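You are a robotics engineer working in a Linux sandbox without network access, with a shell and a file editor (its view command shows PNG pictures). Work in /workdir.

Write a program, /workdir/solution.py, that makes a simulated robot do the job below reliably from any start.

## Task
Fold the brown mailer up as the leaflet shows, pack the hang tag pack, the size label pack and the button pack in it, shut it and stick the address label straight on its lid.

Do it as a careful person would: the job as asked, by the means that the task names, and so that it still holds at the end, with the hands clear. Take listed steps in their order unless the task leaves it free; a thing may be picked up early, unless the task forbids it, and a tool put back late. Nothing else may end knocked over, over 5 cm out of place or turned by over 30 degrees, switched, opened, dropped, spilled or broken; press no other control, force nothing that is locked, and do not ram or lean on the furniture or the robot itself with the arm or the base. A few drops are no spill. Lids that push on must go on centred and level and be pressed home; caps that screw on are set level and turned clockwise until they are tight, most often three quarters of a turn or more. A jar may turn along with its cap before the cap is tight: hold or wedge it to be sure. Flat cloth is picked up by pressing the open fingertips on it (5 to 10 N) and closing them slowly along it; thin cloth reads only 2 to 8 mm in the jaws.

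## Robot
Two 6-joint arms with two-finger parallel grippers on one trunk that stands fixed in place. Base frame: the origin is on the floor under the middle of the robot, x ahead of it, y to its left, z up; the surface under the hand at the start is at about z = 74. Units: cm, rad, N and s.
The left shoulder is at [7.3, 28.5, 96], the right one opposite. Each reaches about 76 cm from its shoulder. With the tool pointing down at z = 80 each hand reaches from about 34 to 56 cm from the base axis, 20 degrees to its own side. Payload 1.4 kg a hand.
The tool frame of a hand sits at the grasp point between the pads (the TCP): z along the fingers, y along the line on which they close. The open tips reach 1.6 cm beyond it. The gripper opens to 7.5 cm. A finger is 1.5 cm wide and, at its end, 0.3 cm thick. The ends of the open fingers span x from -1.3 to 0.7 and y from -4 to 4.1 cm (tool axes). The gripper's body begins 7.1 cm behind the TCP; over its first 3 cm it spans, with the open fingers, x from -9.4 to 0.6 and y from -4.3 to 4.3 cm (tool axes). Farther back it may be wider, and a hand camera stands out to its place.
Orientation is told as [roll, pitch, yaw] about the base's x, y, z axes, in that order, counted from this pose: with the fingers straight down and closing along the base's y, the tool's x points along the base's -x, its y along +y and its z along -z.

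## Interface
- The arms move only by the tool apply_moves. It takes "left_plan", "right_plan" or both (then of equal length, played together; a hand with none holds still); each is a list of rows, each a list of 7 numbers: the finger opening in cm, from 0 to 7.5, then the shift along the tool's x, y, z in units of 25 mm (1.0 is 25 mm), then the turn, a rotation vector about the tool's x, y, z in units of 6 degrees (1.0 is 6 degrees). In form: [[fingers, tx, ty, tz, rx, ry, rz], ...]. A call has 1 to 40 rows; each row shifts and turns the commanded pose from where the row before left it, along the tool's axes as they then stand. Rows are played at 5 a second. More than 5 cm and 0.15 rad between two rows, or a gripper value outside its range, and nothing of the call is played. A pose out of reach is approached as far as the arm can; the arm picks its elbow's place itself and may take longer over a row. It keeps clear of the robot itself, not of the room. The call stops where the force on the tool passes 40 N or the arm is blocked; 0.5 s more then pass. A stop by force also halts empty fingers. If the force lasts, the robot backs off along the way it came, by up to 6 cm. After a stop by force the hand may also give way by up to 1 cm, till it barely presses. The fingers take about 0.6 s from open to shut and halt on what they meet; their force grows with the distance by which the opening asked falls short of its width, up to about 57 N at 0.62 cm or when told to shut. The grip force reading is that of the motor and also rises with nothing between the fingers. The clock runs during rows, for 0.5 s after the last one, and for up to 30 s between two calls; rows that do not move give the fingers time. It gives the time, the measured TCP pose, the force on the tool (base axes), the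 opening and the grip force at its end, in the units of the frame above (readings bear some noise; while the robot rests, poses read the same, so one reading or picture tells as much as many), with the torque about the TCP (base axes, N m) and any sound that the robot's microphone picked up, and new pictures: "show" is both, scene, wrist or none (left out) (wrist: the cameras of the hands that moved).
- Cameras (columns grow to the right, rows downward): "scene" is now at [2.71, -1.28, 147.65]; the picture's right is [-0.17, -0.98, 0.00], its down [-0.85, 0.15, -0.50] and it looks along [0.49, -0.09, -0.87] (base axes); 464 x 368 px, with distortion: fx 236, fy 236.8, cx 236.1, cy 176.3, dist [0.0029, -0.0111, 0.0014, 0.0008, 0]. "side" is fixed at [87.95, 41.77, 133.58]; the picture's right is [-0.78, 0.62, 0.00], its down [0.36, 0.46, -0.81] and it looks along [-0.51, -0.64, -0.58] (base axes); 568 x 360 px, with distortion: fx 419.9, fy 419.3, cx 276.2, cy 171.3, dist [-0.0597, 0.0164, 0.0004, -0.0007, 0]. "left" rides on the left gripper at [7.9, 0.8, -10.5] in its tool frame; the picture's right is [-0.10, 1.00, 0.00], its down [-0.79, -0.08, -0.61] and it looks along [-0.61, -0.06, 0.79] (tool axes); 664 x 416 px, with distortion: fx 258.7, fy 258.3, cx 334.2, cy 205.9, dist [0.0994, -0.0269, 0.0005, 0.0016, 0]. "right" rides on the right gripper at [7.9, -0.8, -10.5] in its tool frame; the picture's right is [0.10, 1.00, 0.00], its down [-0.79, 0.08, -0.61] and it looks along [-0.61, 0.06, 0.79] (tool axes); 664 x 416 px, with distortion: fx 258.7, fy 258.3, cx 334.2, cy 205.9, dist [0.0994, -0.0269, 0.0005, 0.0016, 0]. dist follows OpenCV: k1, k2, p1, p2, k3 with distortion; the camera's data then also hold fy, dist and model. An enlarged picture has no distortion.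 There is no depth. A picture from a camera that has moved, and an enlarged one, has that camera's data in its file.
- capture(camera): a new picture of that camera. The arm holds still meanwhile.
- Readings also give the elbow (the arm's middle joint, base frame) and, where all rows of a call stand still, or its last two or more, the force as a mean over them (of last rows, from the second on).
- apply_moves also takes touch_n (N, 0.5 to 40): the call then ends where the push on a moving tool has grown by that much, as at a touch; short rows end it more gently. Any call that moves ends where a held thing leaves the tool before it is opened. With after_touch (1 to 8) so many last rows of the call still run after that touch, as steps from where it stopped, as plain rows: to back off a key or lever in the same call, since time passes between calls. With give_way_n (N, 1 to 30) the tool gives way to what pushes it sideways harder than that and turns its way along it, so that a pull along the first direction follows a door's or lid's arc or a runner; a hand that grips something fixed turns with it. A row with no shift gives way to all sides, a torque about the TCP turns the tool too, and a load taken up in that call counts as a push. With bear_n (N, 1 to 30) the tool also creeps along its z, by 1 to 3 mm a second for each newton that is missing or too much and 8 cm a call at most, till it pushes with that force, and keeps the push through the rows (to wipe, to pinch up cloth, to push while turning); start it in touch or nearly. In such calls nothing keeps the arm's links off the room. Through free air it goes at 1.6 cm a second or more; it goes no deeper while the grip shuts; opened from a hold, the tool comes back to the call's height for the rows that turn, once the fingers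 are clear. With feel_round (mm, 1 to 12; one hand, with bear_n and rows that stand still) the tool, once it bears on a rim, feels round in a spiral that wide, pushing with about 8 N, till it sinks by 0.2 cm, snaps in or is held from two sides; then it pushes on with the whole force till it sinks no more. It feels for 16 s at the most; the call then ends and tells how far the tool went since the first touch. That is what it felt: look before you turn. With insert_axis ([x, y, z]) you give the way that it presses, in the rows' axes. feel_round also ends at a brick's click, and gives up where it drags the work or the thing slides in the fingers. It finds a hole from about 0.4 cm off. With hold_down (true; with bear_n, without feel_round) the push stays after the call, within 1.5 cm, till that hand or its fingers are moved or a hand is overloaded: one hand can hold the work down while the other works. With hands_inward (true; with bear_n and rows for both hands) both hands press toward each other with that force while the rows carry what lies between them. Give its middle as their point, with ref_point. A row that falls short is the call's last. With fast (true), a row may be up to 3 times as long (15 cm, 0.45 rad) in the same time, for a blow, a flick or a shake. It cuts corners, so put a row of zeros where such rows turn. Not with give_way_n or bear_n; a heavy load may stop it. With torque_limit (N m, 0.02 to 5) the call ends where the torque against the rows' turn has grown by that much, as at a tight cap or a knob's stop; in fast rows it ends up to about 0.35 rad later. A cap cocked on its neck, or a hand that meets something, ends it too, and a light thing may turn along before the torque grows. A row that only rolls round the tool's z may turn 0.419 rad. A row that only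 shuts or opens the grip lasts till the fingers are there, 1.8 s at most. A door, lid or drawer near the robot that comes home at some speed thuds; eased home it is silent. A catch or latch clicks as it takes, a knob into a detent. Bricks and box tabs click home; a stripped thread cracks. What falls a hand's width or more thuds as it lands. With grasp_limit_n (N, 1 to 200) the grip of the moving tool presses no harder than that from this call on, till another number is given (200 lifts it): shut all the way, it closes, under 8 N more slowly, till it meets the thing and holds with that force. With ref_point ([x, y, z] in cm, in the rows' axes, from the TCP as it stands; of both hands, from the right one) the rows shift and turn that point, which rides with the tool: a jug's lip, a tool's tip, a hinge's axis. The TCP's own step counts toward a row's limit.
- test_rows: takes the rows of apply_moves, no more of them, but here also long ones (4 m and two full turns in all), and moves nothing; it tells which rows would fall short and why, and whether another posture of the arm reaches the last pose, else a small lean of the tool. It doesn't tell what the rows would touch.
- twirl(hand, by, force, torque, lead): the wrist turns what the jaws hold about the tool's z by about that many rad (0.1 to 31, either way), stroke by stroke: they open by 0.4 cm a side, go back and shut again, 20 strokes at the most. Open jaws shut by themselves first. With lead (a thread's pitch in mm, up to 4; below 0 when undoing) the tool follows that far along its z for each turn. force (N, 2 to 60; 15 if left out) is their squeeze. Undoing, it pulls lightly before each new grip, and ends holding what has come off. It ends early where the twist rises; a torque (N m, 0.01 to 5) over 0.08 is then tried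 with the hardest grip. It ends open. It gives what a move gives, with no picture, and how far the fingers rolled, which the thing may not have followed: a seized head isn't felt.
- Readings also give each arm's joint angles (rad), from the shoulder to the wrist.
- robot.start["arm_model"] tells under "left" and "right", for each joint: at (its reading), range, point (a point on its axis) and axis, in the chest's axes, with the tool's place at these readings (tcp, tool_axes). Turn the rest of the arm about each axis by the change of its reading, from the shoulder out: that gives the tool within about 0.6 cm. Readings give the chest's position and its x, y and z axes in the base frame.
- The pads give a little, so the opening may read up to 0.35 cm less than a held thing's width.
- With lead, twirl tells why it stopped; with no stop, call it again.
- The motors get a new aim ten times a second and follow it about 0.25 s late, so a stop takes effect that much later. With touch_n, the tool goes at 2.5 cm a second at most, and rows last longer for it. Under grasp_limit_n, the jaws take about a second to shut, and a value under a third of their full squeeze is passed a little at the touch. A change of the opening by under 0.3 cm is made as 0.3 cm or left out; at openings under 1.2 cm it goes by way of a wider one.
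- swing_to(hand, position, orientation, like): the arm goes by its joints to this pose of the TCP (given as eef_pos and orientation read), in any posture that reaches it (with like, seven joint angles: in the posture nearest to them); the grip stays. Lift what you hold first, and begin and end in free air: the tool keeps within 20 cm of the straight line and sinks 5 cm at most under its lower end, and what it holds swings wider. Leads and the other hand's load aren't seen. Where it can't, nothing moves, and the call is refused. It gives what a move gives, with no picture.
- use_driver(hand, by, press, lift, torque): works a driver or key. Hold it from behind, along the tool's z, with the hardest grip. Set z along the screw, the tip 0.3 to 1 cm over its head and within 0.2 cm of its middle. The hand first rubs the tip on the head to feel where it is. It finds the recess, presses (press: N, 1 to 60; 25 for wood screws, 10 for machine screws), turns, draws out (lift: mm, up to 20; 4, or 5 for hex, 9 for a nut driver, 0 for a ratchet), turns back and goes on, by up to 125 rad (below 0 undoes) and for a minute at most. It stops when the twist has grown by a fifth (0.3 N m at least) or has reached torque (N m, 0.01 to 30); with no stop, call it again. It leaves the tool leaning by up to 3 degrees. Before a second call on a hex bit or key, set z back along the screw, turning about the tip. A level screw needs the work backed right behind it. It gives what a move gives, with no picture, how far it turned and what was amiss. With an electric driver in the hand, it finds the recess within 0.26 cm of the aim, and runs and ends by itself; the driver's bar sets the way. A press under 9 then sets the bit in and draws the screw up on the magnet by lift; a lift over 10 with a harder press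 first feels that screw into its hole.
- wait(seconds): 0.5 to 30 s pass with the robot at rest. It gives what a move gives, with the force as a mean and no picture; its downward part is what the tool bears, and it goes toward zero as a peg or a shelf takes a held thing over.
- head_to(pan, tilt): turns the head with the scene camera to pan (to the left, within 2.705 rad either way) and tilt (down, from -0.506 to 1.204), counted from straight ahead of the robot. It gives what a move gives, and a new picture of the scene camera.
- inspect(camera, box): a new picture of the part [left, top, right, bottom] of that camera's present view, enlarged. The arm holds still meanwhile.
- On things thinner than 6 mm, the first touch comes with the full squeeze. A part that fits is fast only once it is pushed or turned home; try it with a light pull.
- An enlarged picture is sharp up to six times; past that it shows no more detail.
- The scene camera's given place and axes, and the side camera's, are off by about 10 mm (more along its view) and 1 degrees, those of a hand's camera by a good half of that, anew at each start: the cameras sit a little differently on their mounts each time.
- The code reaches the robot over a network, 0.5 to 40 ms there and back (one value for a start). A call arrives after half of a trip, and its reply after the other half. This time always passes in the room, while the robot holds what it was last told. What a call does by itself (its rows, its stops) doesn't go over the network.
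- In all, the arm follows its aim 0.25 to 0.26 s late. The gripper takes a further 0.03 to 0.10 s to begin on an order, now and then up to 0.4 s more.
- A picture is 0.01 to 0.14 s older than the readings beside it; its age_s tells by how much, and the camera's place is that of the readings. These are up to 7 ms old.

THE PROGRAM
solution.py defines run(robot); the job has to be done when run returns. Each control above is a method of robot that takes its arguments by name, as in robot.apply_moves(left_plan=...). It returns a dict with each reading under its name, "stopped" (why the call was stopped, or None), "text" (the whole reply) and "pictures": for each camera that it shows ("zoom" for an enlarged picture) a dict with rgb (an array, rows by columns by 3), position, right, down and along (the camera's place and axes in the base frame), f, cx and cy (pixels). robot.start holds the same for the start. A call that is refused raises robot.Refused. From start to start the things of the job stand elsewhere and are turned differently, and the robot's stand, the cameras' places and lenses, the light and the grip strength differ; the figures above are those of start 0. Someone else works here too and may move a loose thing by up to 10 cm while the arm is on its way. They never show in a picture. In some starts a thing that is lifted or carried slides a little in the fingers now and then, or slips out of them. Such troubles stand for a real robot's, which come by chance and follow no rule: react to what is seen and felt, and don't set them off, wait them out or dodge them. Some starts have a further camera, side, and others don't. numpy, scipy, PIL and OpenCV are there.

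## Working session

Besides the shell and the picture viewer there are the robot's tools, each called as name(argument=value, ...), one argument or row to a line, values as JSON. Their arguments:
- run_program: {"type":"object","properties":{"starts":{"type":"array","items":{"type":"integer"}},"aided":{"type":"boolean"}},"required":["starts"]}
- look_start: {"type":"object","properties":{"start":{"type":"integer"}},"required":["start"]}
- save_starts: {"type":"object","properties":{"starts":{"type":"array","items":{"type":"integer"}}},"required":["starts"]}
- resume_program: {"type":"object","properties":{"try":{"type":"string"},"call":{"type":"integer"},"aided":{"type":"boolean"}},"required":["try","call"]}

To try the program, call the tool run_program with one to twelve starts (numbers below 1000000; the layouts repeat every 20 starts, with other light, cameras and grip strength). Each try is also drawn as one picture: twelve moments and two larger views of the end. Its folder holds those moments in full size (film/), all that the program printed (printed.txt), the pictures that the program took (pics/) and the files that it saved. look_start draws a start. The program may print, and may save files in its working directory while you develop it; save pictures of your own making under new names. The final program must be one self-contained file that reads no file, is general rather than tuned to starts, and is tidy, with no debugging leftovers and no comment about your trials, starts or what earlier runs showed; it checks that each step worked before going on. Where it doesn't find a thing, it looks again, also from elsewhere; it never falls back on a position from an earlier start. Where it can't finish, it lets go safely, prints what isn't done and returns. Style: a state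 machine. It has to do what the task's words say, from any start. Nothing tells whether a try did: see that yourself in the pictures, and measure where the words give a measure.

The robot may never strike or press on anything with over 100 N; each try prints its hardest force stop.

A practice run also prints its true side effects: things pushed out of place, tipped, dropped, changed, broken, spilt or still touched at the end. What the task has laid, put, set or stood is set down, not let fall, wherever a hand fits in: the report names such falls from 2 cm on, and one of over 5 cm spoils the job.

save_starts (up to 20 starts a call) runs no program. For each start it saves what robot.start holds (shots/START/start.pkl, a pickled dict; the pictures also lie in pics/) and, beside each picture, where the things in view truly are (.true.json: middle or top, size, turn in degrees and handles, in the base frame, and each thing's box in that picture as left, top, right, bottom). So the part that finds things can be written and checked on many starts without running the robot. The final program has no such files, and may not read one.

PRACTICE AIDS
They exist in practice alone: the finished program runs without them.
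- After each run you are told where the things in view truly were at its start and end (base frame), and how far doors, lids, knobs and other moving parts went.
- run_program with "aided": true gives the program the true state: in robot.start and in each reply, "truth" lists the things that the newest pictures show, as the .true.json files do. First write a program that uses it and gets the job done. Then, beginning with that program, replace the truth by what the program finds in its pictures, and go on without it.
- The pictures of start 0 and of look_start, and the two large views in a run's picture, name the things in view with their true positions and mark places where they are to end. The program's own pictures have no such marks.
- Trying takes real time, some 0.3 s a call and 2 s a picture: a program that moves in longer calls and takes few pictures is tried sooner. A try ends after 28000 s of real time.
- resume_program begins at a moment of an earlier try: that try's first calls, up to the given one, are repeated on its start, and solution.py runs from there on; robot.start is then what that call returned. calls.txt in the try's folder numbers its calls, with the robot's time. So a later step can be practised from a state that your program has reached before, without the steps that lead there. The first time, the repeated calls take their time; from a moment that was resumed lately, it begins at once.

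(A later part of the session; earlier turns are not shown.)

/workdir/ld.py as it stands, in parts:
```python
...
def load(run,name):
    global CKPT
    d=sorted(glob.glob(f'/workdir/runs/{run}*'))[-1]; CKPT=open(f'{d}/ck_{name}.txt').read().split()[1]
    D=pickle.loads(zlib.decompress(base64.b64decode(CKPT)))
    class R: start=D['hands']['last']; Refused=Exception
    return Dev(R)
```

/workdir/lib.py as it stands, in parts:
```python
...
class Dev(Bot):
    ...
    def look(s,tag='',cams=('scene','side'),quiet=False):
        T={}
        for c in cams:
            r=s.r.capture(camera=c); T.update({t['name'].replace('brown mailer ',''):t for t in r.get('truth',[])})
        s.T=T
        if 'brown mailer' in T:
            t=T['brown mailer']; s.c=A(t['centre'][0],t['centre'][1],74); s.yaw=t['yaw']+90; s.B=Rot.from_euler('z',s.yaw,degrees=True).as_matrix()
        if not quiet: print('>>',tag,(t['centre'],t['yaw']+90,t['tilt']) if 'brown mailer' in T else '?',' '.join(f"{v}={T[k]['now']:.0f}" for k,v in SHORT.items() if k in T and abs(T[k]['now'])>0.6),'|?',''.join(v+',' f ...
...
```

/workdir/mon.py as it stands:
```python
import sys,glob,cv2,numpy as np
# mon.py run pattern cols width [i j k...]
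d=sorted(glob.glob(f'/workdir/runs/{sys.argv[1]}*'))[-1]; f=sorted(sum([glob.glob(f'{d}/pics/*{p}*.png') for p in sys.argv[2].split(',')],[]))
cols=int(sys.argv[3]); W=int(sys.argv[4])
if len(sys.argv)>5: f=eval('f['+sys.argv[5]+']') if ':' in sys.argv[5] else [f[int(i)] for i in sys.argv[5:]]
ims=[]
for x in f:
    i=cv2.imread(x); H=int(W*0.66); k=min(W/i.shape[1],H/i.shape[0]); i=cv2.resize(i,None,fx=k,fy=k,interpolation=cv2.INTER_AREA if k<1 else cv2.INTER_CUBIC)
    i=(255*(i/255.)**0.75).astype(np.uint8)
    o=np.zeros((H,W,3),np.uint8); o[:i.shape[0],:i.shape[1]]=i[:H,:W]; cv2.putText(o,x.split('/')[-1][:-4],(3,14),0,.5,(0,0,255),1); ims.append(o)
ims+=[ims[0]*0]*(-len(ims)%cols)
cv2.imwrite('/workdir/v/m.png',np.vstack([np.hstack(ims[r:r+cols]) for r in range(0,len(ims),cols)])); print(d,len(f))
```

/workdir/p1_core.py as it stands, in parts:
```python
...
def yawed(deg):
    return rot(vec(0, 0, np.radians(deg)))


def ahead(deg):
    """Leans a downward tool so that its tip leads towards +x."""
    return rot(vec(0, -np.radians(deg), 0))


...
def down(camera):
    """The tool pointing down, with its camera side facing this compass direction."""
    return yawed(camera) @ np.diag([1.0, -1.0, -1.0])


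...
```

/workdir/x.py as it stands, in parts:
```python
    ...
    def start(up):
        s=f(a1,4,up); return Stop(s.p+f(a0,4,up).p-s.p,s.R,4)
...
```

resume_program(
  try="089_start9",
  call=836,
  aided=true,
)

```text
start 9: the program ran to its end; ended at 959 s after 50 calls; force stops 0; side effects: none; picture: runs/090_start9/film.png
truly, at the start (base frame, cm): brown mailer middle [39.2, 0.7, 74.1], turned -84.0 degrees; hang tag pack middle [48.7, -31.8, 74.8], turned 155.0 degrees; brown mailer inside top [39.6, 0.7, 74.3], turned -84.0 degrees; size label pack middle [55.3, -17.5, 74.8], turned -117.0 degrees; button pack middle [30.2, -20.9, 74.8], turned -93.0 degrees; address label middle [50.1, 25.4, 81.5], turned -56.0 degrees; brown mailer left front ear middle [29.4, 10.7, 74.1], turned to -0.0 degrees (shut 90.0, open 0.0); brown mailer left outer wall middle [37.9, 12.6, 74.1], turned to -0.0 degrees (shut 90.0, open 0.0); brown mailer left wall top middle [37.5, 16.1, 74.1], turned to 0.0 degrees (shut 90.0, open 0.0); brown mailer right inner wall middle [41.2, -18.1, 74.1], turned to 0.0 degrees (shut 90.0, open 0.0); brown mailer front wall middle [30.4, -0.2, 74.1], turned to 0.0 degrees (shut 90.0, open 0.0); brown mailer left inner wall middle [37.1, 19.5, 74.1], turned to 0.0 degrees (shut 90.0, open 0.0); brown mailer right front ear middle [31.7, -11.2, 74.1], turned to -0.0 degrees (shut 90.0, open 0.0); brown mailer right wall top middle [40.8, -14.7, 74.1], turned to 0.0 degrees (shut 90.0, open 0.0); brown mailer right outer wall middle [40.4, -11.2, 74.1], turned to -0.0 degrees (shut 90.0, open 0.0); brown mailer left back ear middle [46.6, 12.5, 74.1], turned to 0.0 degrees (shut 90.0, open 0.0)
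truly, at the end (base frame, cm): address label middle [41.8, -6.6, 80.4], turned -85.0 degrees; brown mailer right wall top middle [42.6, -13.2, 80.5], turned to 85.6 degrees (shut 90.0, open 0.0); brown mailer right front ear middle [39.5, -13.6, 77.2], turned to 89.5 degrees (shut 90.0, open 0.0); yellow t-shirt middle [36.0, 52.3, 76.6], its own corners (two of the hem, then the upper outer ends) [[41.6, 56.8, 76.0], [41.3, 53.6, 74.5], [35.7, 55.1, 74.5], [41.4, 41.9, 74.5]], the middle of its top edge [32.6, 50.7, 74.8], 23% lying open; brown mailer right outer wall middle [42.7, -13.6, 77.3], turned to 89.6 degrees (shut 90.0, open 0.0); brown mailer right inner wall middle [42.6, -12.9, 77.4], turned to 93.7 degrees (shut 90.0, open 0.0); brown mailer right lid wing middle [42.7, -12.3, 77.9], turned to 91.4 degrees (shut 90.0, open 0.0); brown mailer left wall top middle [40.7, 3.7, 80.5], turned to 78.9 degrees (shut 90.0, open 0.0); label feeder middle [53.7, 27.8, 77.7], turned -56.0 degrees; brown mailer front wall middle [36.0, -5.4, 77.3], turned to 89.4 degrees (shut 90.0, open 0.0); brown mailer tuck flap middle [36.3, -5.4, 77.2], turned to 88.1 degrees (shut 90.0, open 0.0); brown mailer left outer wall middle [40.7, 4.0, 77.3], turned to 89.7 degrees (shut 90.0, open 0.0); brown mailer lid middle [41.7, -4.8, 80.2], turned to 91.5 degrees (shut 90.0, open 0.0); brown mailer left inner wall middle [40.8, 3.3, 77.5], turned to 100.4 degrees (shut 90.0, open 0.0); brown mailer left lid wing middle [40.9, 2.9, 77.9], turned to 90.2 degrees (shut 90.0, open 0.0); shirt tray middle [47.0, 51.5, 76.0], turned -90.0 degrees
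truly, parts that move: brown mailer left front ear turns from 90 (shut) to 0 (open) degrees: -0 at the start, -0 to -0 on the way, -0 at the end; brown mailer left outer wall turns from 90 (shut) to 0 (open) degrees: -0 at the start, -0 to 89.7 on the way, 89.7 at the end; brown mailer left wall top turns from 90 (shut) to 0 (open) degrees: 0 at the start, 0 to 78.9 on the way, 78.9 at the end; brown mailer right inner wall turns from 90 (shut) to 0 (open) degrees: 0 at the start, 0 to 93.7 on the way, 93.7 at the end; brown mailer front wall turns from 90 (shut) to 0 (open) degrees: 0 at the start, 0 to 89.4 on the way, 89.4 at the end; brown mailer left inner wall turns from 90 (shut) to 0 (open) degrees: 0 at the start, 0 to 100.4 on the way, 100.4 at the end; brown mailer right front ear turns from 90 (shut) to 0 (open) degrees: -0 at the start, -0 to 89.5 on the way, 89.5 at the end; brown mailer right wall top turns from 90 (shut) to 0 (open) degrees: 0 at the start, 0 to 85.7 on the way, 85.6 at the end
over l tip [-1.72 -2.16 13.42] e [-0.12 -0.06  0.02] er 0 f [ 0.9 -0.3  0.1] read [-0. -1. -0.] g 0.03
  L over [ 0.16 -2.03 11.7 ] yaw -1 tilt 35 [83.5, 88.0]
near l tip [-1.64 -2.22 10.82] e [-0.04 -0.12  0.22] er 0 f [ 0.6 -0.1 -0.1] read [0. 0. 1.] g 0.03
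  L near [ 0.26 -2.05  9.1 ] yaw -1 tilt 35 [80.9, 85.4]
touch l tip [-2.04 -2.13  9.17] e [ 0.11 -0.03  0.17] er 0 f [-0.2  0.1  0.1] read [ 0. -1.  1.] g 0.03
  L touch [ 0.38 -1.86  8.1 ] yaw -1 tilt 22 [80.5, 83.7]
laid l tip [-2.56 -2.18  7.46] e [ 0.09 -0.08  0.26] er 0 f [ 0.2 -0.  -0.1] read [-0. -1.  1.] g 0.03
  L laid [ 0.08 -1.82  7.2 ] yaw -1 tilt 1 [80.5, 81.9]
press r tip [ 1.47 -2.36  6.6 ] e [-0.03 -0.26  0.2 ] er 0 f [ 0.5  0.9 -7.3] read [-4. -1.  9.] g 0.0
pressed l tip [-2.56 -2.17  7.45] e [ 0.09 -0.07  0.25] er 0 f [ 0.1 -0.  -0.1] read [-1.  3.  1.] g 0.03
  L pressed [ 0.08 -1.82  7.2 ] yaw -1 tilt 1 [80.5, 81.9]
open l tip [-2.47 -2.05  7.4 ] e [ 0.03  0.05 -0.1 ] er 0 f [-0.3  0.1  0.2] read [-0. -1. -1.] g 1.31
  L open [-0.01 -1.81  6.9 ] yaw -1 tilt 1 [80.5, 81.2]
out l tip [-6.93 -1.98  8.11] e [ 0.07  0.12 -0.29] er 0 f [-1.2  0.6  0.5] read [ 0. -3. -2.] g 1.31
  L out [-0.11 -1.8   6.5 ] yaw -1 tilt 1 [80.4, 80.6]
free l tip [-6.93 -1.98  8.07] e [ 0.07  0.12 -0.33] er 1 f [-1.4  0.7  0.5] read [-1.  1.  0.] g 1.31
  L free [-0.11 -1.8   6.4 ] yaw -1 tilt 2 [80.2, 80.6]
end l tip [-13.53  36.21  24.31] e [-0.06  0.06 -0.09] er 0 f [-0.  -0.1  0.9] read [-1.  0. -0.] g 1.31
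  L end [-0.11 -1.8   6.4 ] yaw -1 tilt 2 [80.2, 80.6]
```

```bash
cd /workdir && python3 mon.py 090 zoom,left 6 320 -18:
```

```text
/workdir/runs/090_start9 18
```

View /workdir/v/m.png

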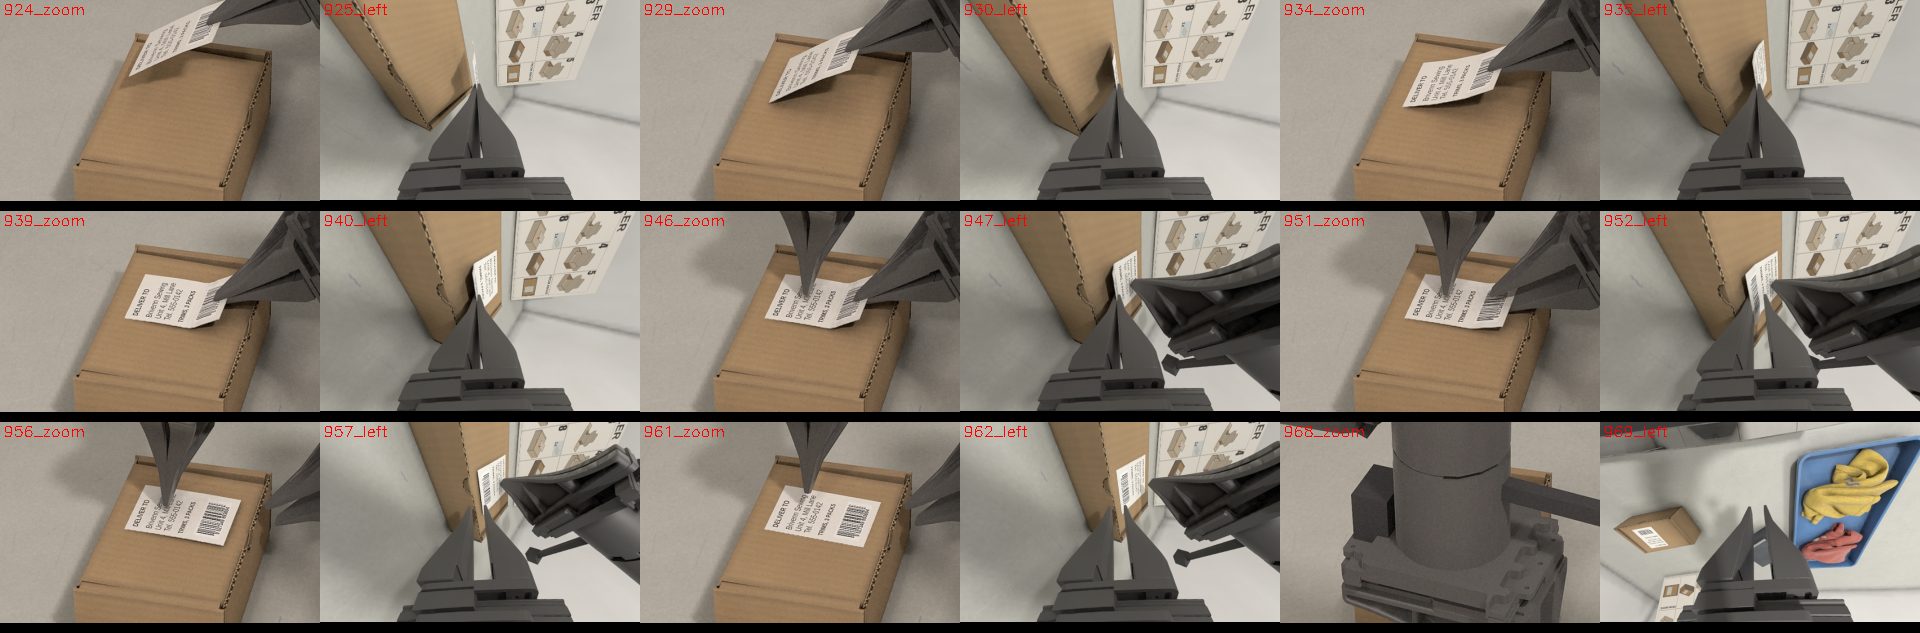

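```bash
cd /workdir
cat geom.py; cat topv.py; cat ld.py; cat off.py; ls shots/0 shots/0/pics; nproc; free -g
```

```text
import numpy as np, cv2, pickle
from scipy.spatial import ConvexHull
from scipy.spatial.transform import Rotation as Rot
from kin import Kin
def A(*x): return np.array(x,float)
def rv(v): return Rot.from_rotvec(v).as_matrix()
def mir(p): return p+[(u,-v) for u,v in p[::-1]]
PANELS={'base':(None,None,None,mir([(-5.67,8.83),(5.67,8.83)])),
 'F':('base',(-5.67,0),(0,1),mir([(-11.85,8.5),(-5.67,8.5)])),
 'B':('base',(5.67,0),(0,-1),mir([(5.67,8.5),(11.97,8.5)])),
 'lid':('B',(11.97,0),(0,-1),mir([(11.97,7.66),(22.95,7.66)])),
 'tk':('lid',(22.95,0),(0,-1),mir([(22.95,7.25),(26.2,7.25),(27.2,6.9),(28.1,6.),(28.45,5.)]))}
for n,s in(('l',1),('r',-1)):
    f=lambda p:[(u,s*v) for u,v in p]
    PANELS[n+'fe']=('F',(0,s*8.5),(s,0),f([(-6,8.5),(-6,13.55),(-10.1,13.55),(-11.6,11.2),(-11.7,8.5)]))
    PANELS[n+'be']=('B',(0,s*8.5),(s,0),f([(6,8.5),(6,13.55),(10.1,13.55),(11.6,11.2),(11.7,8.5)]))
    PANELS[n+'o']=('base',(0,s*8.83),(s,0),f([(-5.75,8.83),(-5.75,15.14),(5.75,15.14),(5.75,8.83)]))
    PANELS[n+'t']=(n+'o',(0,s*15.14),(s,0),f([(-5.5,15.14),(-5.5,15.81),(5.5,15.81),(5.5,15.14)]))
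    PANELS[n+'i']=(n+'t',(0,s*15.81),(s,0),f([(-5.3,15.81),(-5.3,21.9),(5.3,21.9),(5.3,15.81)]))
    PANELS[n+'w']=('lid',(0,s*7.66),(s,0),f([(12.1,7.66),(12.6,9.4),(13.3,10.4),(15,12),(16.7,12.95),(20.3,12.95),(22.25,7.66)]))
def box_frames(ang):
    F={}
    for n,(par,pt,ax,_) in PANELS.items():
        if par is None: F[n]=(np.eye(3),np.zeros(3)); continue
        R=rv(A(*ax,0)*np.radians(ang.get(n,0))); p=A(*pt,.15); Rp,tp=F[par]
        F[n]=(Rp@R,tp+Rp@(p-R@p))
    return F
class Cvx:
    def __init__(s,V,name='',ds=.6):
        s.name=name; V=np.array(V,float); h=ConvexHull(V); s.V=V; s.T=h.simplices; s.E=h.equations; S=[V]
        for t in V[h.simplices]:
            n=int(max(np.linalg.norm(t-np.roll(t,1,0),axis=1))/ds)+1; i,j=np.triu_indices(n+1); w=np.c_[i,j-i,n-j]/n; S.append(w@t)
        S=np.vstack(S); s.S=S[np.unique(np.round(S/(ds*.5)),axis=0,return_index=True)[1]]
    def at(s,R,t):
        o=object.__new__(Cvx); o.name=s.name; o.T=s.T; o.V=s.V@R.T+t; o.S=s.S@R.T+t; n=s.E[:,:3]@R.T; o.E=np.c_[n,s.E[:,3]-n@t]; return o
def cd(a,b,far=4):
    gap=np.linalg.norm(np.maximum(0,np.maximum(a.V.min(0)-b.V.max(0),b.V.min(0)-a.V.max(0))))
    if gap>far: return gap
    f=lambda a,b:(a.S@b.E[:,:3].T+b.E[:,3]).max(1).min()
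    x,y=f(a,b),f(b,a)
    if min(x,y)<=0: return min(x,y)
    from scipy.spatial import cKDTree
    return max(gap,min(x,y),cKDTree(a.S).query(b.S)[0].min()-.25)
def dist(As,Bs,far=4): return min((cd(a,b,far),a.name,b.name) for a in As for b in Bs)
def boxv(x,y,z): return [(a,b,c) for a in x for b in y for c in z]
def cyl(p,q,r,n=10):
    p,q=A(*p),A(*q); z=(q-p)/np.linalg.norm(q-p); x=np.cross(z,(.3,.5,.81)); x/=np.linalg.norm(x); y=np.cross(z,x)
    return [e+r*(x*np.cos(t)+y*np.sin(t)) for e in(p,q) for t in np.arange(n)*2*np.pi/n]
PC={n:Cvx([(u,v,z) for u,v in P[3] for z in(0,.3)],n,.5) for n,P in PANELS.items()}
def box(ang,c=(0,0,0),B=np.eye(3)):
    return [PC[n].at(B@R,B@t+c) for n,(R,t) in box_frames(ang).items()]
FING={}
for s in(1,-1):
    FING[s]=[Cvx([(x,s*y,z) for z,xs,ys in((1.6,(-.55,.65),(0,.24)),(-1.2,(-3,.65),(0,.75))) for x in xs for y in ys],'tip',.3),
      Cvx([(x,s*y,z) for z,xs,ys in((-1.2,(-3,.65),(0,.75)),(-4.5,(-6.2,.65),(.3,2.15)),(-5.7,(-7.5,.65),(.4,2.7))) for x in xs for y in ys],'fin'),
      Cvx(boxv((-9.4,.65),(s*.4,s*2.7),(-6.9,-5.7)),'mount')]
BODY=[Cvx(boxv((-9.2,.6),(-4.4,4.4),(-8.9,-6.9)),'body',1),Cvx(cyl((-4.3,0,-8.9),(-4.3,0,-15),3),'motor',1),Cvx(boxv((-9.3,-7.3),(-1.7,1.7),(-11,-9)),'conn',1)]
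CAM={h:[Cvx([A(8.6,s*.85,-11.6)+rv((0,-.65,0))@v for v in np.array(boxv(*[(-1.1,1.1)]*3))],'cam'),Cvx(cyl((-1.3,0,-11.8),(8,s*.85,-11.8),.5,4),'stalk')] for h,s in(('left',1),('right',-1))}
def hand(h,p,R,g):
    return [f.at(R,p+R[:,1]*s*g/2) for s in(1,-1) for f in FING[s]]+[b.at(R,p) for b in BODY+CAM[h]]
_S=pickle.load(open('/workdir/shots/12/start.pkl','rb')); K={h:Kin(_S['arm_model'][h]) for h in('left','right')}
U={'w':Cvx(cyl((0,0,-3),(0,0,9.5),3.),'wrist5',1.2),'p':Cvx(cyl((0,0,-4),(0,0,4),3.5),'wrist4',1.2),'l':Cvx(boxv((-3,3),(-3.3,3.3),(0,7.4)),'link4',1.2),'f':Cvx(cyl((0,0,0),(0,0,25),3.4),'fore',1.5),'u':Cvx(cyl((0,0,0),(0,0,26),3.6),'upper',1.5)}
def fr(z,y):
    z=z/np.linalg.norm(z); y=y-z*(y@z); y/=np.linalg.norm(y); return np.c_[np.cross(y,z),y,z]
def arm(h,p,R,g,q=None):
    q,e=K[h].ik(p,R,q); _,_,P,X=K[h].fk(q); out=P[4]-P[3]; o=X[4]*np.sign(out@X[4]); w=P[4]-o*(out@o)
    return hand(h,p,R,g)+[U['w'].at(fr(o,X[3]),w),U['p'].at(fr(X[3],o),P[3]),U['l'].at(fr(w-P[3],X[3]),P[3]),U['f'].at(fr(P[3]-P[2],X[3]),P[2]),U['u'].at(fr(P[2]-P[1],X[3]),P[1])],q,e
PLAT=[Cvx(boxv((-8,15.5),(-43,45),(78,86.3)),'platform',2)]
def render(groups,c,az,el,span=40,W=420,H=340):
    az,el=np.radians([az,el]); f=-A(np.cos(el)*np.cos(az),np.cos(el)*np.sin(az),np.sin(el)); r=A(-np.sin(az),np.cos(az),0); d=np.cross(f,r)
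    im=np.full((H,W,3),235,np.uint8); Z=np.full((H,W),1e9); yy,xx=np.mgrid[:H,:W]; k=W/span
    for parts,col in groups:
        for o in parts:
            P=(o.V-c)@np.c_[r,d,f]*k+(W/2,H/2,0)
            for t,e in zip(o.T,o.E):
                if e[:3]@f>-1e-3: continue
                T=P[t]; x0,y0=np.maximum(0,np.floor(T[:,:2].min(0))).astype(int); x1,y1=np.minimum((W,H),np.ceil(T[:,:2].max(0))+1).astype(int)
                if x1<=x0 or y1<=y0: continue
                M=np.c_[T[:,:2],np.ones(3)]
                if abs(np.linalg.det(M))<1e-3: continue
                w=np.stack([xx[y0:y1,x0:x1],yy[y0:y1,x0:x1],np.ones((y1-y0,x1-x0))],-1)@np.linalg.inv(M); z=w@T[:,2]; m=(w.min(-1)>-.01)&(z<Z[y0:y1,x0:x1])
                Z[y0:y1,x0:x1][m]=z[m]; im[y0:y1,x0:x1][m]=A(*col)*(.45+.55*abs(e[:3]@(-f*.7+(0.2,0.1,.45)))).clip(0,1)
    return im
def scene(ang,c,L=None,R=None,B=np.eye(3)):
    g=[(box(ang,c,B),(90,150,215))]
    if L: g.append((arm('left',*L)[0],(230,150,110)))
    if R: g.append((arm('right',*R)[0],(120,200,120)))
    return g
def sheet(ims,cols):
    ims=ims+[ims[0]*0]*(-len(ims)%cols); cv2.imwrite('/workdir/v/g.png',np.vstack([np.hstack(ims[i:i+cols]) for i in range(0,len(ims),cols)]))
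from off import *
ims=[]
for s in range(20):
    S=pickle.load(open(f'shots/{s}/start.pkl','rb')); P=S['pictures']
    x,y=np.mgrid[85:5:-.25,55:-50:-.25]; G=np.dstack([x,y,x*0+74])
    v=View(P['scene'],vec(0,0)); im=sample(v.rgb,v.pixels(G))*v.shows(G)[...,None]
    im=(255*(im/im.max())**.8).astype(np.uint8)[...,::-1].copy()
    for xx in(20,40,60,80): cv2.line(im,(0,int((85-xx)*4)),(420,int((85-xx)*4)),(255,0,0),1)
    for yy in(-40,-20,0,20,40): cv2.line(im,(int((55-yy)*4),0),(int((55-yy)*4),320),(255,0,0),1)
    cv2.putText(im,str(s),(3,20),0,.7,(0,0,255),2); ims.append(im)
cv2.imwrite('v/g.png',np.vstack([np.hstack(ims[i:i+4]) for i in range(0,20,4)]))
from off import *
import base64,zlib,glob
exec(open('/workdir/dev.py').read()); exec(open('/workdir/xl.py').read())
def load(run,name):
    global CKPT
    d=sorted(glob.glob(f'/workdir/runs/{run}*'))[-1]; CKPT=open(f'{d}/ck_{name}.txt').read().split()[1]
    D=pickle.loads(zlib.decompress(base64.b64decode(CKPT)))
    class R: start=D['hands']['last']; Refused=Exception
    return Dev(R)
import pickle
exec(open('/workdir/p1_core.py').read()); exec(open('/workdir/p2_see.py').read()); exec(open('/workdir/p3_job.py').read())
np.set_printoptions(precision=2,suppress=True,linewidth=200)
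S=pickle.load(open('/workdir/shots/9/start.pkl','rb'))
class FR: start=S
H=Hands(FR)
shots/0:
pics
start.pkl

shots/0/pics:
000_left.json
000_left.png
000_left.true.json
000_right.json
000_right.png
000_right.true.json
000_scene.json
000_scene.png
000_scene.true.json
000_side.json
000_side.png
000_side.true.json
2
               total        used        free      shared  buff/cache   available
Mem:               3           0           3           0           0           3
Swap:              0           0           0
```

```bash
cd /workdir && python3 topv.py && python3 - <<'E'
import json,glob,pickle
for s in range(20):
    T={}
    for f in glob.glob(f'/workdir/shots/{s}/pics/*.true.json'):
        d=json.load(open(f)); d=d if isinstance(d,list) else d.get('things',d)
        for t in d: T[t['name']]=t
    S=pickle.load(open(f'/workdir/shots/{s}/start.pkl','rb'))
    o=[k for k in T if not k.startswith('brown') and 'pack' not in k and 'label' not in k and 'shirt' not in k]
    print(s,[(k[-7:],T[k]['centre'],T[k].get('yaw')) for k in o],'tray',T.get('shirt tray',{}).get('centre'),'side' in S['pictures'],S['left_eef_pos'],S['right_eef_pos'])
E
```

```text
0 [] tray None True [27.37, -0.22, 95.6] [29.3, -26.5, 99.74]
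1 [] tray None True [26.67, 5.56, 99.35] [33.69, -20.73, 95.53]
2 [] tray None True [27.34, 0.9, 95.61] [30.35, -25.22, 102.76]
3 [] tray None True [27.22, -1.54, 95.66] [26.72, -28.93, 95.53]
4 [] tray None True [26.87, 4.44, 98.71] [28.47, -27.27, 99.92]
5 [] tray None True [32.22, 9.11, 95.53] [35.2, -17.89, 95.51]
6 [] tray None True [32.22, 9.29, 95.53] [33.27, -21.29, 95.54]
7 [] tray None True [30.96, 12.28, 95.56] [30.58, -13.2, 100.63]
8 [] tray None True [26.13, 7.7, 101.45] [35.12, -17.88, 95.5]
9 [] tray None True [32.38, 8.41, 95.27] [32.9, -21.57, 95.54]
10 [] tray None True [26.59, 5.86, 95.59] [32.94, -21.86, 100.13]
11 [] tray None True [32.51, 7.98, 95.51] [29.03, -16.37, 102.22]
12 [] tray [47.0, 51.5, 76.0] True [28.06, 43.38, 95.47] [33.2, -21.33, 97.54]
13 [] tray None True [26.73, 5.71, 95.63] [33.71, -20.49, 97.94]
14 [] tray None True [26.71, 5.95, 95.58] [33.92, -20.12, 95.52]
15 [] tray None True [26.71, 5.33, 95.56] [30.22, -25.45, 95.52]
16 [] tray [52.0, 51.5, 76.0] True [28.2, 43.14, 95.33] [35.1, -18.14, 95.54]
17 [] tray None True [27.08, 4.07, 99.7] [32.4, -22.59, 95.54]
18 [] tray None True [26.96, 4.04, 95.62] [34.72, -24.3, 95.51]
19 [] tray None True [26.99, 5.02, 95.61] [31.86, -23.34, 95.53]
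```

View /workdir/v/g.png

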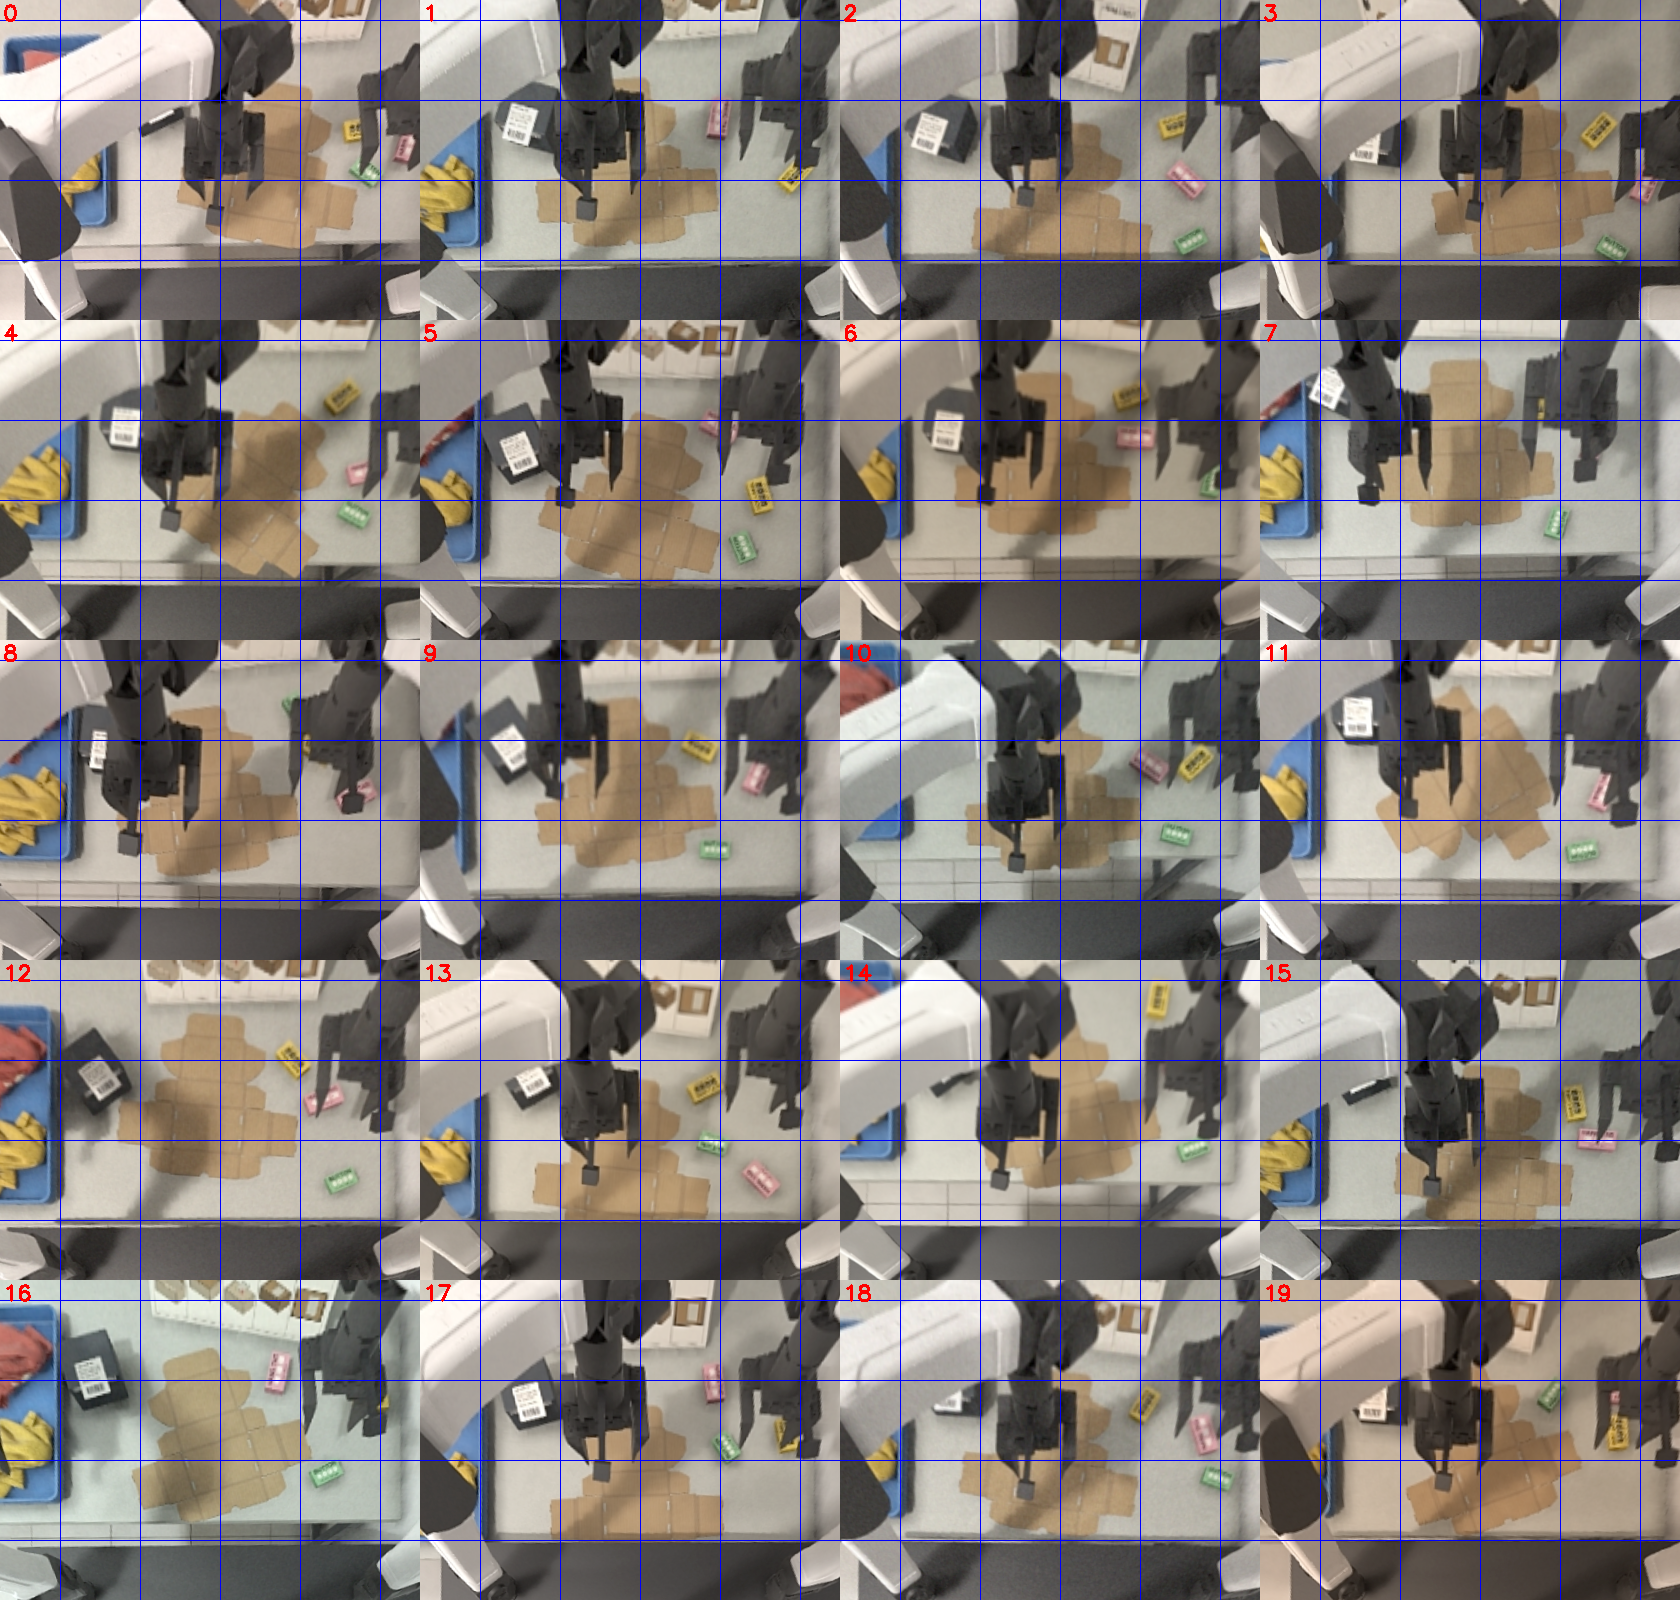

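```bash
cd /workdir && df -h . | tail -1; du -sh runs; ls runs/060*/ | head -20; ls runs/060*/pics | tail -5; for r in 058 059 060 064 065 074 075 077; do d=$(ls -d runs/$r*); echo "== $d"; ls $d | grep -v -e pics -e film | tr '\n' ' '; done; cat runs/060*/printed.txt | cut -c1-170
```

```text
/dev/vda        252G  2.7G   79G   4% /
1.2G	runs
calls.txt
ck_F.txt
film
film.png
pics
printed.txt
solution.py
351_side.png
358_scene.json
358_scene.png
359_side.json
359_side.png
== runs/058_start9
calls.txt ck_F.txt printed.txt solution.py == runs/059_start9
calls.txt ck_F.txt printed.txt solution.py == runs/060_start9
calls.txt ck_F.txt printed.txt solution.py == runs/064_start9
calls.txt ck_I.txt ck_O.txt ck_fe.txt printed.txt solution.py == runs/065_start9
calls.txt ck_B.txt ck_R.txt ck_i135.txt ck_o89.txt printed.txt solution.py == runs/074_start9
calls.txt ck_L.txt ck_R.txt ck_deepl.txt printed.txt solution.py == runs/075_start9
calls.txt ck_L.txt printed.txt solution.py == runs/077_start9
calls.txt ck_P.txt printed.txt solution.py hold l tip [2.94 5.61 0.23] e [-0.34  0.01 -0.42] er 0 f [ -1.1   1.7 -14.6] read [-1. -1. 19.] g 0.0
133 r tip [-1.97 -4.1   4.11] e [ 0.64 -0.1   0.22] er 2 f [ 2.4  0.3 -3.3] read [-4. -0.  2.] g 0.0
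>>  ([39.0, -4.3, 74.1], 2.0, 0) F=135 lfe=-1 rfe=-1 lbe=85 rbe=90
1.5 r tip [-1.68 -4.12  3.91] e [ 0.11 -0.12  0.38] er 1 f [ 5.1  1.  -7.7] read [-5.  0.  6.] g 0.0
>>  ([39.0, -4.3, 74.1], 2.0, 0) F=138 lfe=-7 rfe=-7 lbe=85 rbe=90
2 r tip [-1.49 -4.12  3.73] e [ 0.24 -0.12  0.26] er 1 f [ 6.4  0.6 -8.9] read [-5. -0.  6.] g 0.0
>>  ([39.0, -4.3, 74.1], 2.0, 0) F=141 lfe=-12 rfe=-12 lbe=85 rbe=90
2.5 r tip [-1.34 -4.13  3.58] e [ 0.34 -0.13  0.17] er 1 f [  7.7   0.5 -10.4] read [-6.  0.  7.] g 0.0
>>  ([39.0, -4.3, 74.1], 2.0, 0) F=143 lfe=-17 rfe=-17 lbe=85 rbe=90
3 r tip [-1.15 -4.12  3.39] e [ 0.47 -0.12  0.05] er 1 f [  9.    0.4 -11.8] read [-7.  1.  9.] g 0.0
>>  ([39.1, -4.3, 74.1], 2.0, 0) F=145 lfe=-24 rfe=-24 lbe=85 rbe=90
>> rest ([39.1, -4.3, 74.1], 2.0, 0) F=84 lfe=-8 rfe=-8 lbe=85
>> held ([39.2, -4.4, 74.1], 3.0, 0) F=143 lfe=-20 rfe=-20 lbe=85 rbe=90
>> rest ([39.2, -4.4, 74.1], 3.0, 0) F=84 lfe=-8 rfe=-8 lbe=85
>> held ([39.3, -4.4, 74.1], 3.0, 0) F=143 lfe=-20 rfe=-20 lbe=85 rbe=90
>> rest ([39.3, -4.4, 74.1], 3.0, 0) F=84 lfe=-8 rfe=-8 lbe=85
>>  ([39.3, -4.4, 74.2], 3.0, 0) lfe=-8 rfe=-8
```

```bash
cd /workdir && for r in 054 055 058 059 060 064 065 074 075 077 080 082 086 087; do d=$(ls -d runs/$r*); echo "== $d"; awk '/^def run\(robot\)/{f=1} f' $d/solution.py | grep -v ^CKPT | cut -c1-330; done
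```

```text
== runs/054_start9
def run(robot):
    b=Dev(robot); H=b.hands; b.tr('',use=True); b.folds['left back ear']=21
    park(b,'right')
    fold(b,'left','lbe',(8.3,8.5),(0,1),5.15,ahead(25)@down(180),(19,36),7,dbg=True); park(b,'left'); b.ck('ears')
    fold(b,'right','F',(-5.67,-3),(-1,0),6.18,down(270),(22,32),12,dbg=True); park(b,'right'); b.tr('',use=True); b.ck('F')
== runs/055_start9
def run(robot):
    b=Dev(robot); H=b.hands; b.tr('',use=True); b.folds['left back ear']=21
    park(b,'left')
    fold(b,'right','lbe',(8.3,8.5),(0,1),5.15,ahead(15)@down(180),(19,40,30),5); b.ck('ears')
    fold(b,'right','F',(-5.67,-3),(-1,0),6.18,down(270),(22,32,24),9); park(b,'right'); b.tr('',use=True); b.ck('F')
== runs/058_start9
def run(robot):
    b=Dev(robot); H=b.hands
    fold(b,'right','F',(-5.67,-4),(-1,0),6.18,leftward(25)@down(270),45,6); park(b,'right'); b.tr('',use=True); b.ck('F')
== runs/059_start9
def run(robot):
    b=Dev(robot); H=b.hands; h='right'; L=6.18; hinge=vec(-5.67,-4,.3); out=vec(-1,0,0); R=leftward(30)@down(270)
    s=-np.sign(R[:,1]@out); A=lambda g:vec(.6,s*g/2,1.6); B=lambda g:vec(.6,-s*g/2,1.6); ax=np.cross(out,UP); dn=vec(0,0,-15); lean=lambda a:rot(ax*np.radians(a))@R
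    th=78; d=5.6; p=hinge-d*out; top=44
    while not H.reaches(h,*b.at(p,lean(top),4,A(4))[:2],.05): top-=2
    H.swing(**{h:b.at(p+(0,0,9),R,7.5,A(7.5))}); H.move(**{h:[b.at(p+(0,0,.6),R,7.5,A(7.5)),b.at(p,R,7.5,A(7.5),dn)]}); way=[]
    for t in np.linspace(th,128,8):
        a=np.interp(t,[th,125],[0,top]); gg=d*cos_sin(a)[0]+L*cos_sin(t-a)[0] if t<90+a else d*cos_sin(t)[1]/cos_sin(t-a)[1]
        gg=np.clip(gg+.25,1.25,7.5); way.append(b.at(p,lean(a),gg,A(gg),dn-3*out*(t>90)))
    H.move(**{h:way}); print(top,gg); b.tr('128',[h]); b.st('B',h,part=B(gg)); P=b.where(h,B(gg))-hinge+(0,0,.15); r=np.hypot(P[0],P[2]); t0=np.degrees(np.arctan2(P[2],-P[0])); print(r,t0)
    def at(dt,f,a=top): c,sn=cos_sin(t0+dt); return b.at(hinge+(-r*c,0,r*sn-.15),lean(a),gg,B(gg),f*vec(.4,0,-.92))
    for dt,f in((5,8),(7,12),(9,16),(11,20),(13,24)):
        H.move(**{h:[at(dt,f,top-12-dt)]*2}); b.st(str(f),h,part=B(gg)); b.tr('',[h])
    b.zoom('side',(-5,0,2),10)
    for k in range(3):
        if k: H.move(**{h:[at(0,6),at(11,20,top-23)]}); H.last=b.robot.wait(seconds=30); b.tr('held',[h])
        H.move(**{h:[at(0,6),at(-30,2),at(-62,0,top-20)]}); b.tr('rest',[h,'side']); H.move(**{h:at(-30,2)})
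    H.move(**{h:at(-62,0,top-20)}); p,Rr=H.goal(h); H.move(**{h:Stop(p+(-1,0,8),Rr)}); park(b,h); b.tr('',use=True); b.ck('F')
== runs/060_start9
def run(robot):
    b=Dev(robot); H=b.hands; h='right'
    hold2(b,'left',(3,6),tool('left',20,30,130),17); b.st('hold','left')
    R=lambda a:ahead(np.interp(a,[80,120],[20,0]))@leftward(20)@down(270)
    f=pusher(b,'F',(-11.85,-4),(-1,0),R,1.2,17,6.18,radial=0); o=vec(-1,0,0)
    H.swing(**{h:f(78,0,2*o+(0,0,4))}); H.move(**{h:[f(78,0,1.5*o),f(78,0),f(90),f(105),f(120),f(133)]}); b.st('133',h); b.tr('',[h,'side'])
    for k in (1.5,2,2.5,3): H.move(**{h:[f(136+2*k,k)]*2}); b.st(str(k),h); b.tr('',[h,'side'])
    b.zoom('side',(-5,0,2),10)
    for k in range(3):
        if k: H.move(**{h:[f(90),f(105),f(120),f(133),f(140,2)]}); H.last=b.robot.wait(seconds=30); b.tr('held',[h,'side'])
        H.move(**{h:[f(133),f(120,.7),f(100,.4),f(80,0),f(70,0)]}); b.tr('rest',[h,'side'])
    H.move(**{h:f(70,0,(0,0,5))}); park(b,h); unhold(b,'left'); park(b,'left'); b.tr('',use=True); b.ck('F')
== runs/064_start9
def run(robot):
    b=Dev(robot); H=b.hands; park(b); b.tr('',['scene','side','left','right'],True)
    inner_strokes(b,'right'); park(b,'right'); inner_strokes(b,'left'); park(b,'left'); b.ck('I'); b.zoom()
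    for h in SIDE: front_ear(b,h); park(b)
    b.ck('fe')
    for h in('right','left'): lift_outer(b,h); park(b)
    b.tr('',['scene','side','left','right'],True); b.ck('O'); b.zoom()
== runs/065_start9
def run(robot):
    b=Dev(robot); H=b.hands; crank(b); H.move(left=tilted(b,Stop(*b.grip),1,-2.5)); b.st('rolled','left'); b.tr('',['scene','side','right'],True); b.ck('B')
    roll(b,'right'); park(b,'right'); b.tr('',['scene','side','right']); b.ck('R')
== runs/074_start9
def run(robot):
    b=Dev(robot); H=b.hands
    latch(b,'right')
    if H.clicks<2: return
    let_go(b,'left'); park(b); b.tr('',['scene','side','right','left'],True); b.ck('R')
    hold_wall(b,'right'); roll(b,'left'); let_go(b,'right'); park(b); b.tr('',['scene','side','right','left'],True); b.ck('L'); b.zoom('scene')
== runs/075_start9
def run(robot):
    b=Dev(robot); H=b.hands
    latch(b,'left'); let_go(b,'right'); park(b); b.tr('',['scene','side','right','left'],True); b.ck('L'); b.zoom('scene')
== runs/077_start9
def run(robot):
    b=Dev(robot); H=b.hands
    for i,(c,y,w) in enumerate((((48.7,-31.8),155,4.5),((55.5,-23.6),-112,4.5),((27.8,-24.1),-94,4.2))): pack(b,c,y,i,w)
    park(b); b.tr('',['scene','side'],True); b.ck('P'); b.zoom('scene')
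    if abs(b.yaw-5)>8: return
    wings(b); H.move(**{h:Stop(H.goal(h)[0]+(0,7*SIDE[h],7),H.goal(h)[1]) for h in SIDE}); park(b); b.tr('',['scene','side'],True); b.ck('WI'); b.zoom('scene')
== runs/080_start9
def run(robot):
    b=Dev(robot); H=b.hands
    b.tr('',use=True); wings(b); b.ck('W'); wipe(b); b.ck('V')
== runs/082_start9
def run(robot):
    b=Dev(robot); H=b.hands
    wipe(b,dbg=False); b.ck('V'); park(b); b.tr('',use=True); ridge(b,'left'); b.tr('',use=True); b.ck('H'); tuck(b); press(b); unhold(b,'left'); park(b); b.tr('',use=True); b.ck('S')
== runs/086_start9
def run(robot):
    b=Dev(robot); H=b.hands
    unhold(b,'left',3); ridge(b,'left'); b.tr('',['scene','side','left'],True); b.ck('Q')
    tuck(b); b.st('','left'); unhold(b,'left'); park(b); b.tr('',use=True); b.ck('S'); b.zoom('side'); b.zoom('scene')
== runs/087_start9
def run(robot):
    b=Dev(robot); H=b.hands
    tuck(b); b.st('','left'); unhold(b,'left'); park(b); b.tr('',use=True); b.ck('S'); b.zoom('side'); b.zoom('scene')
```

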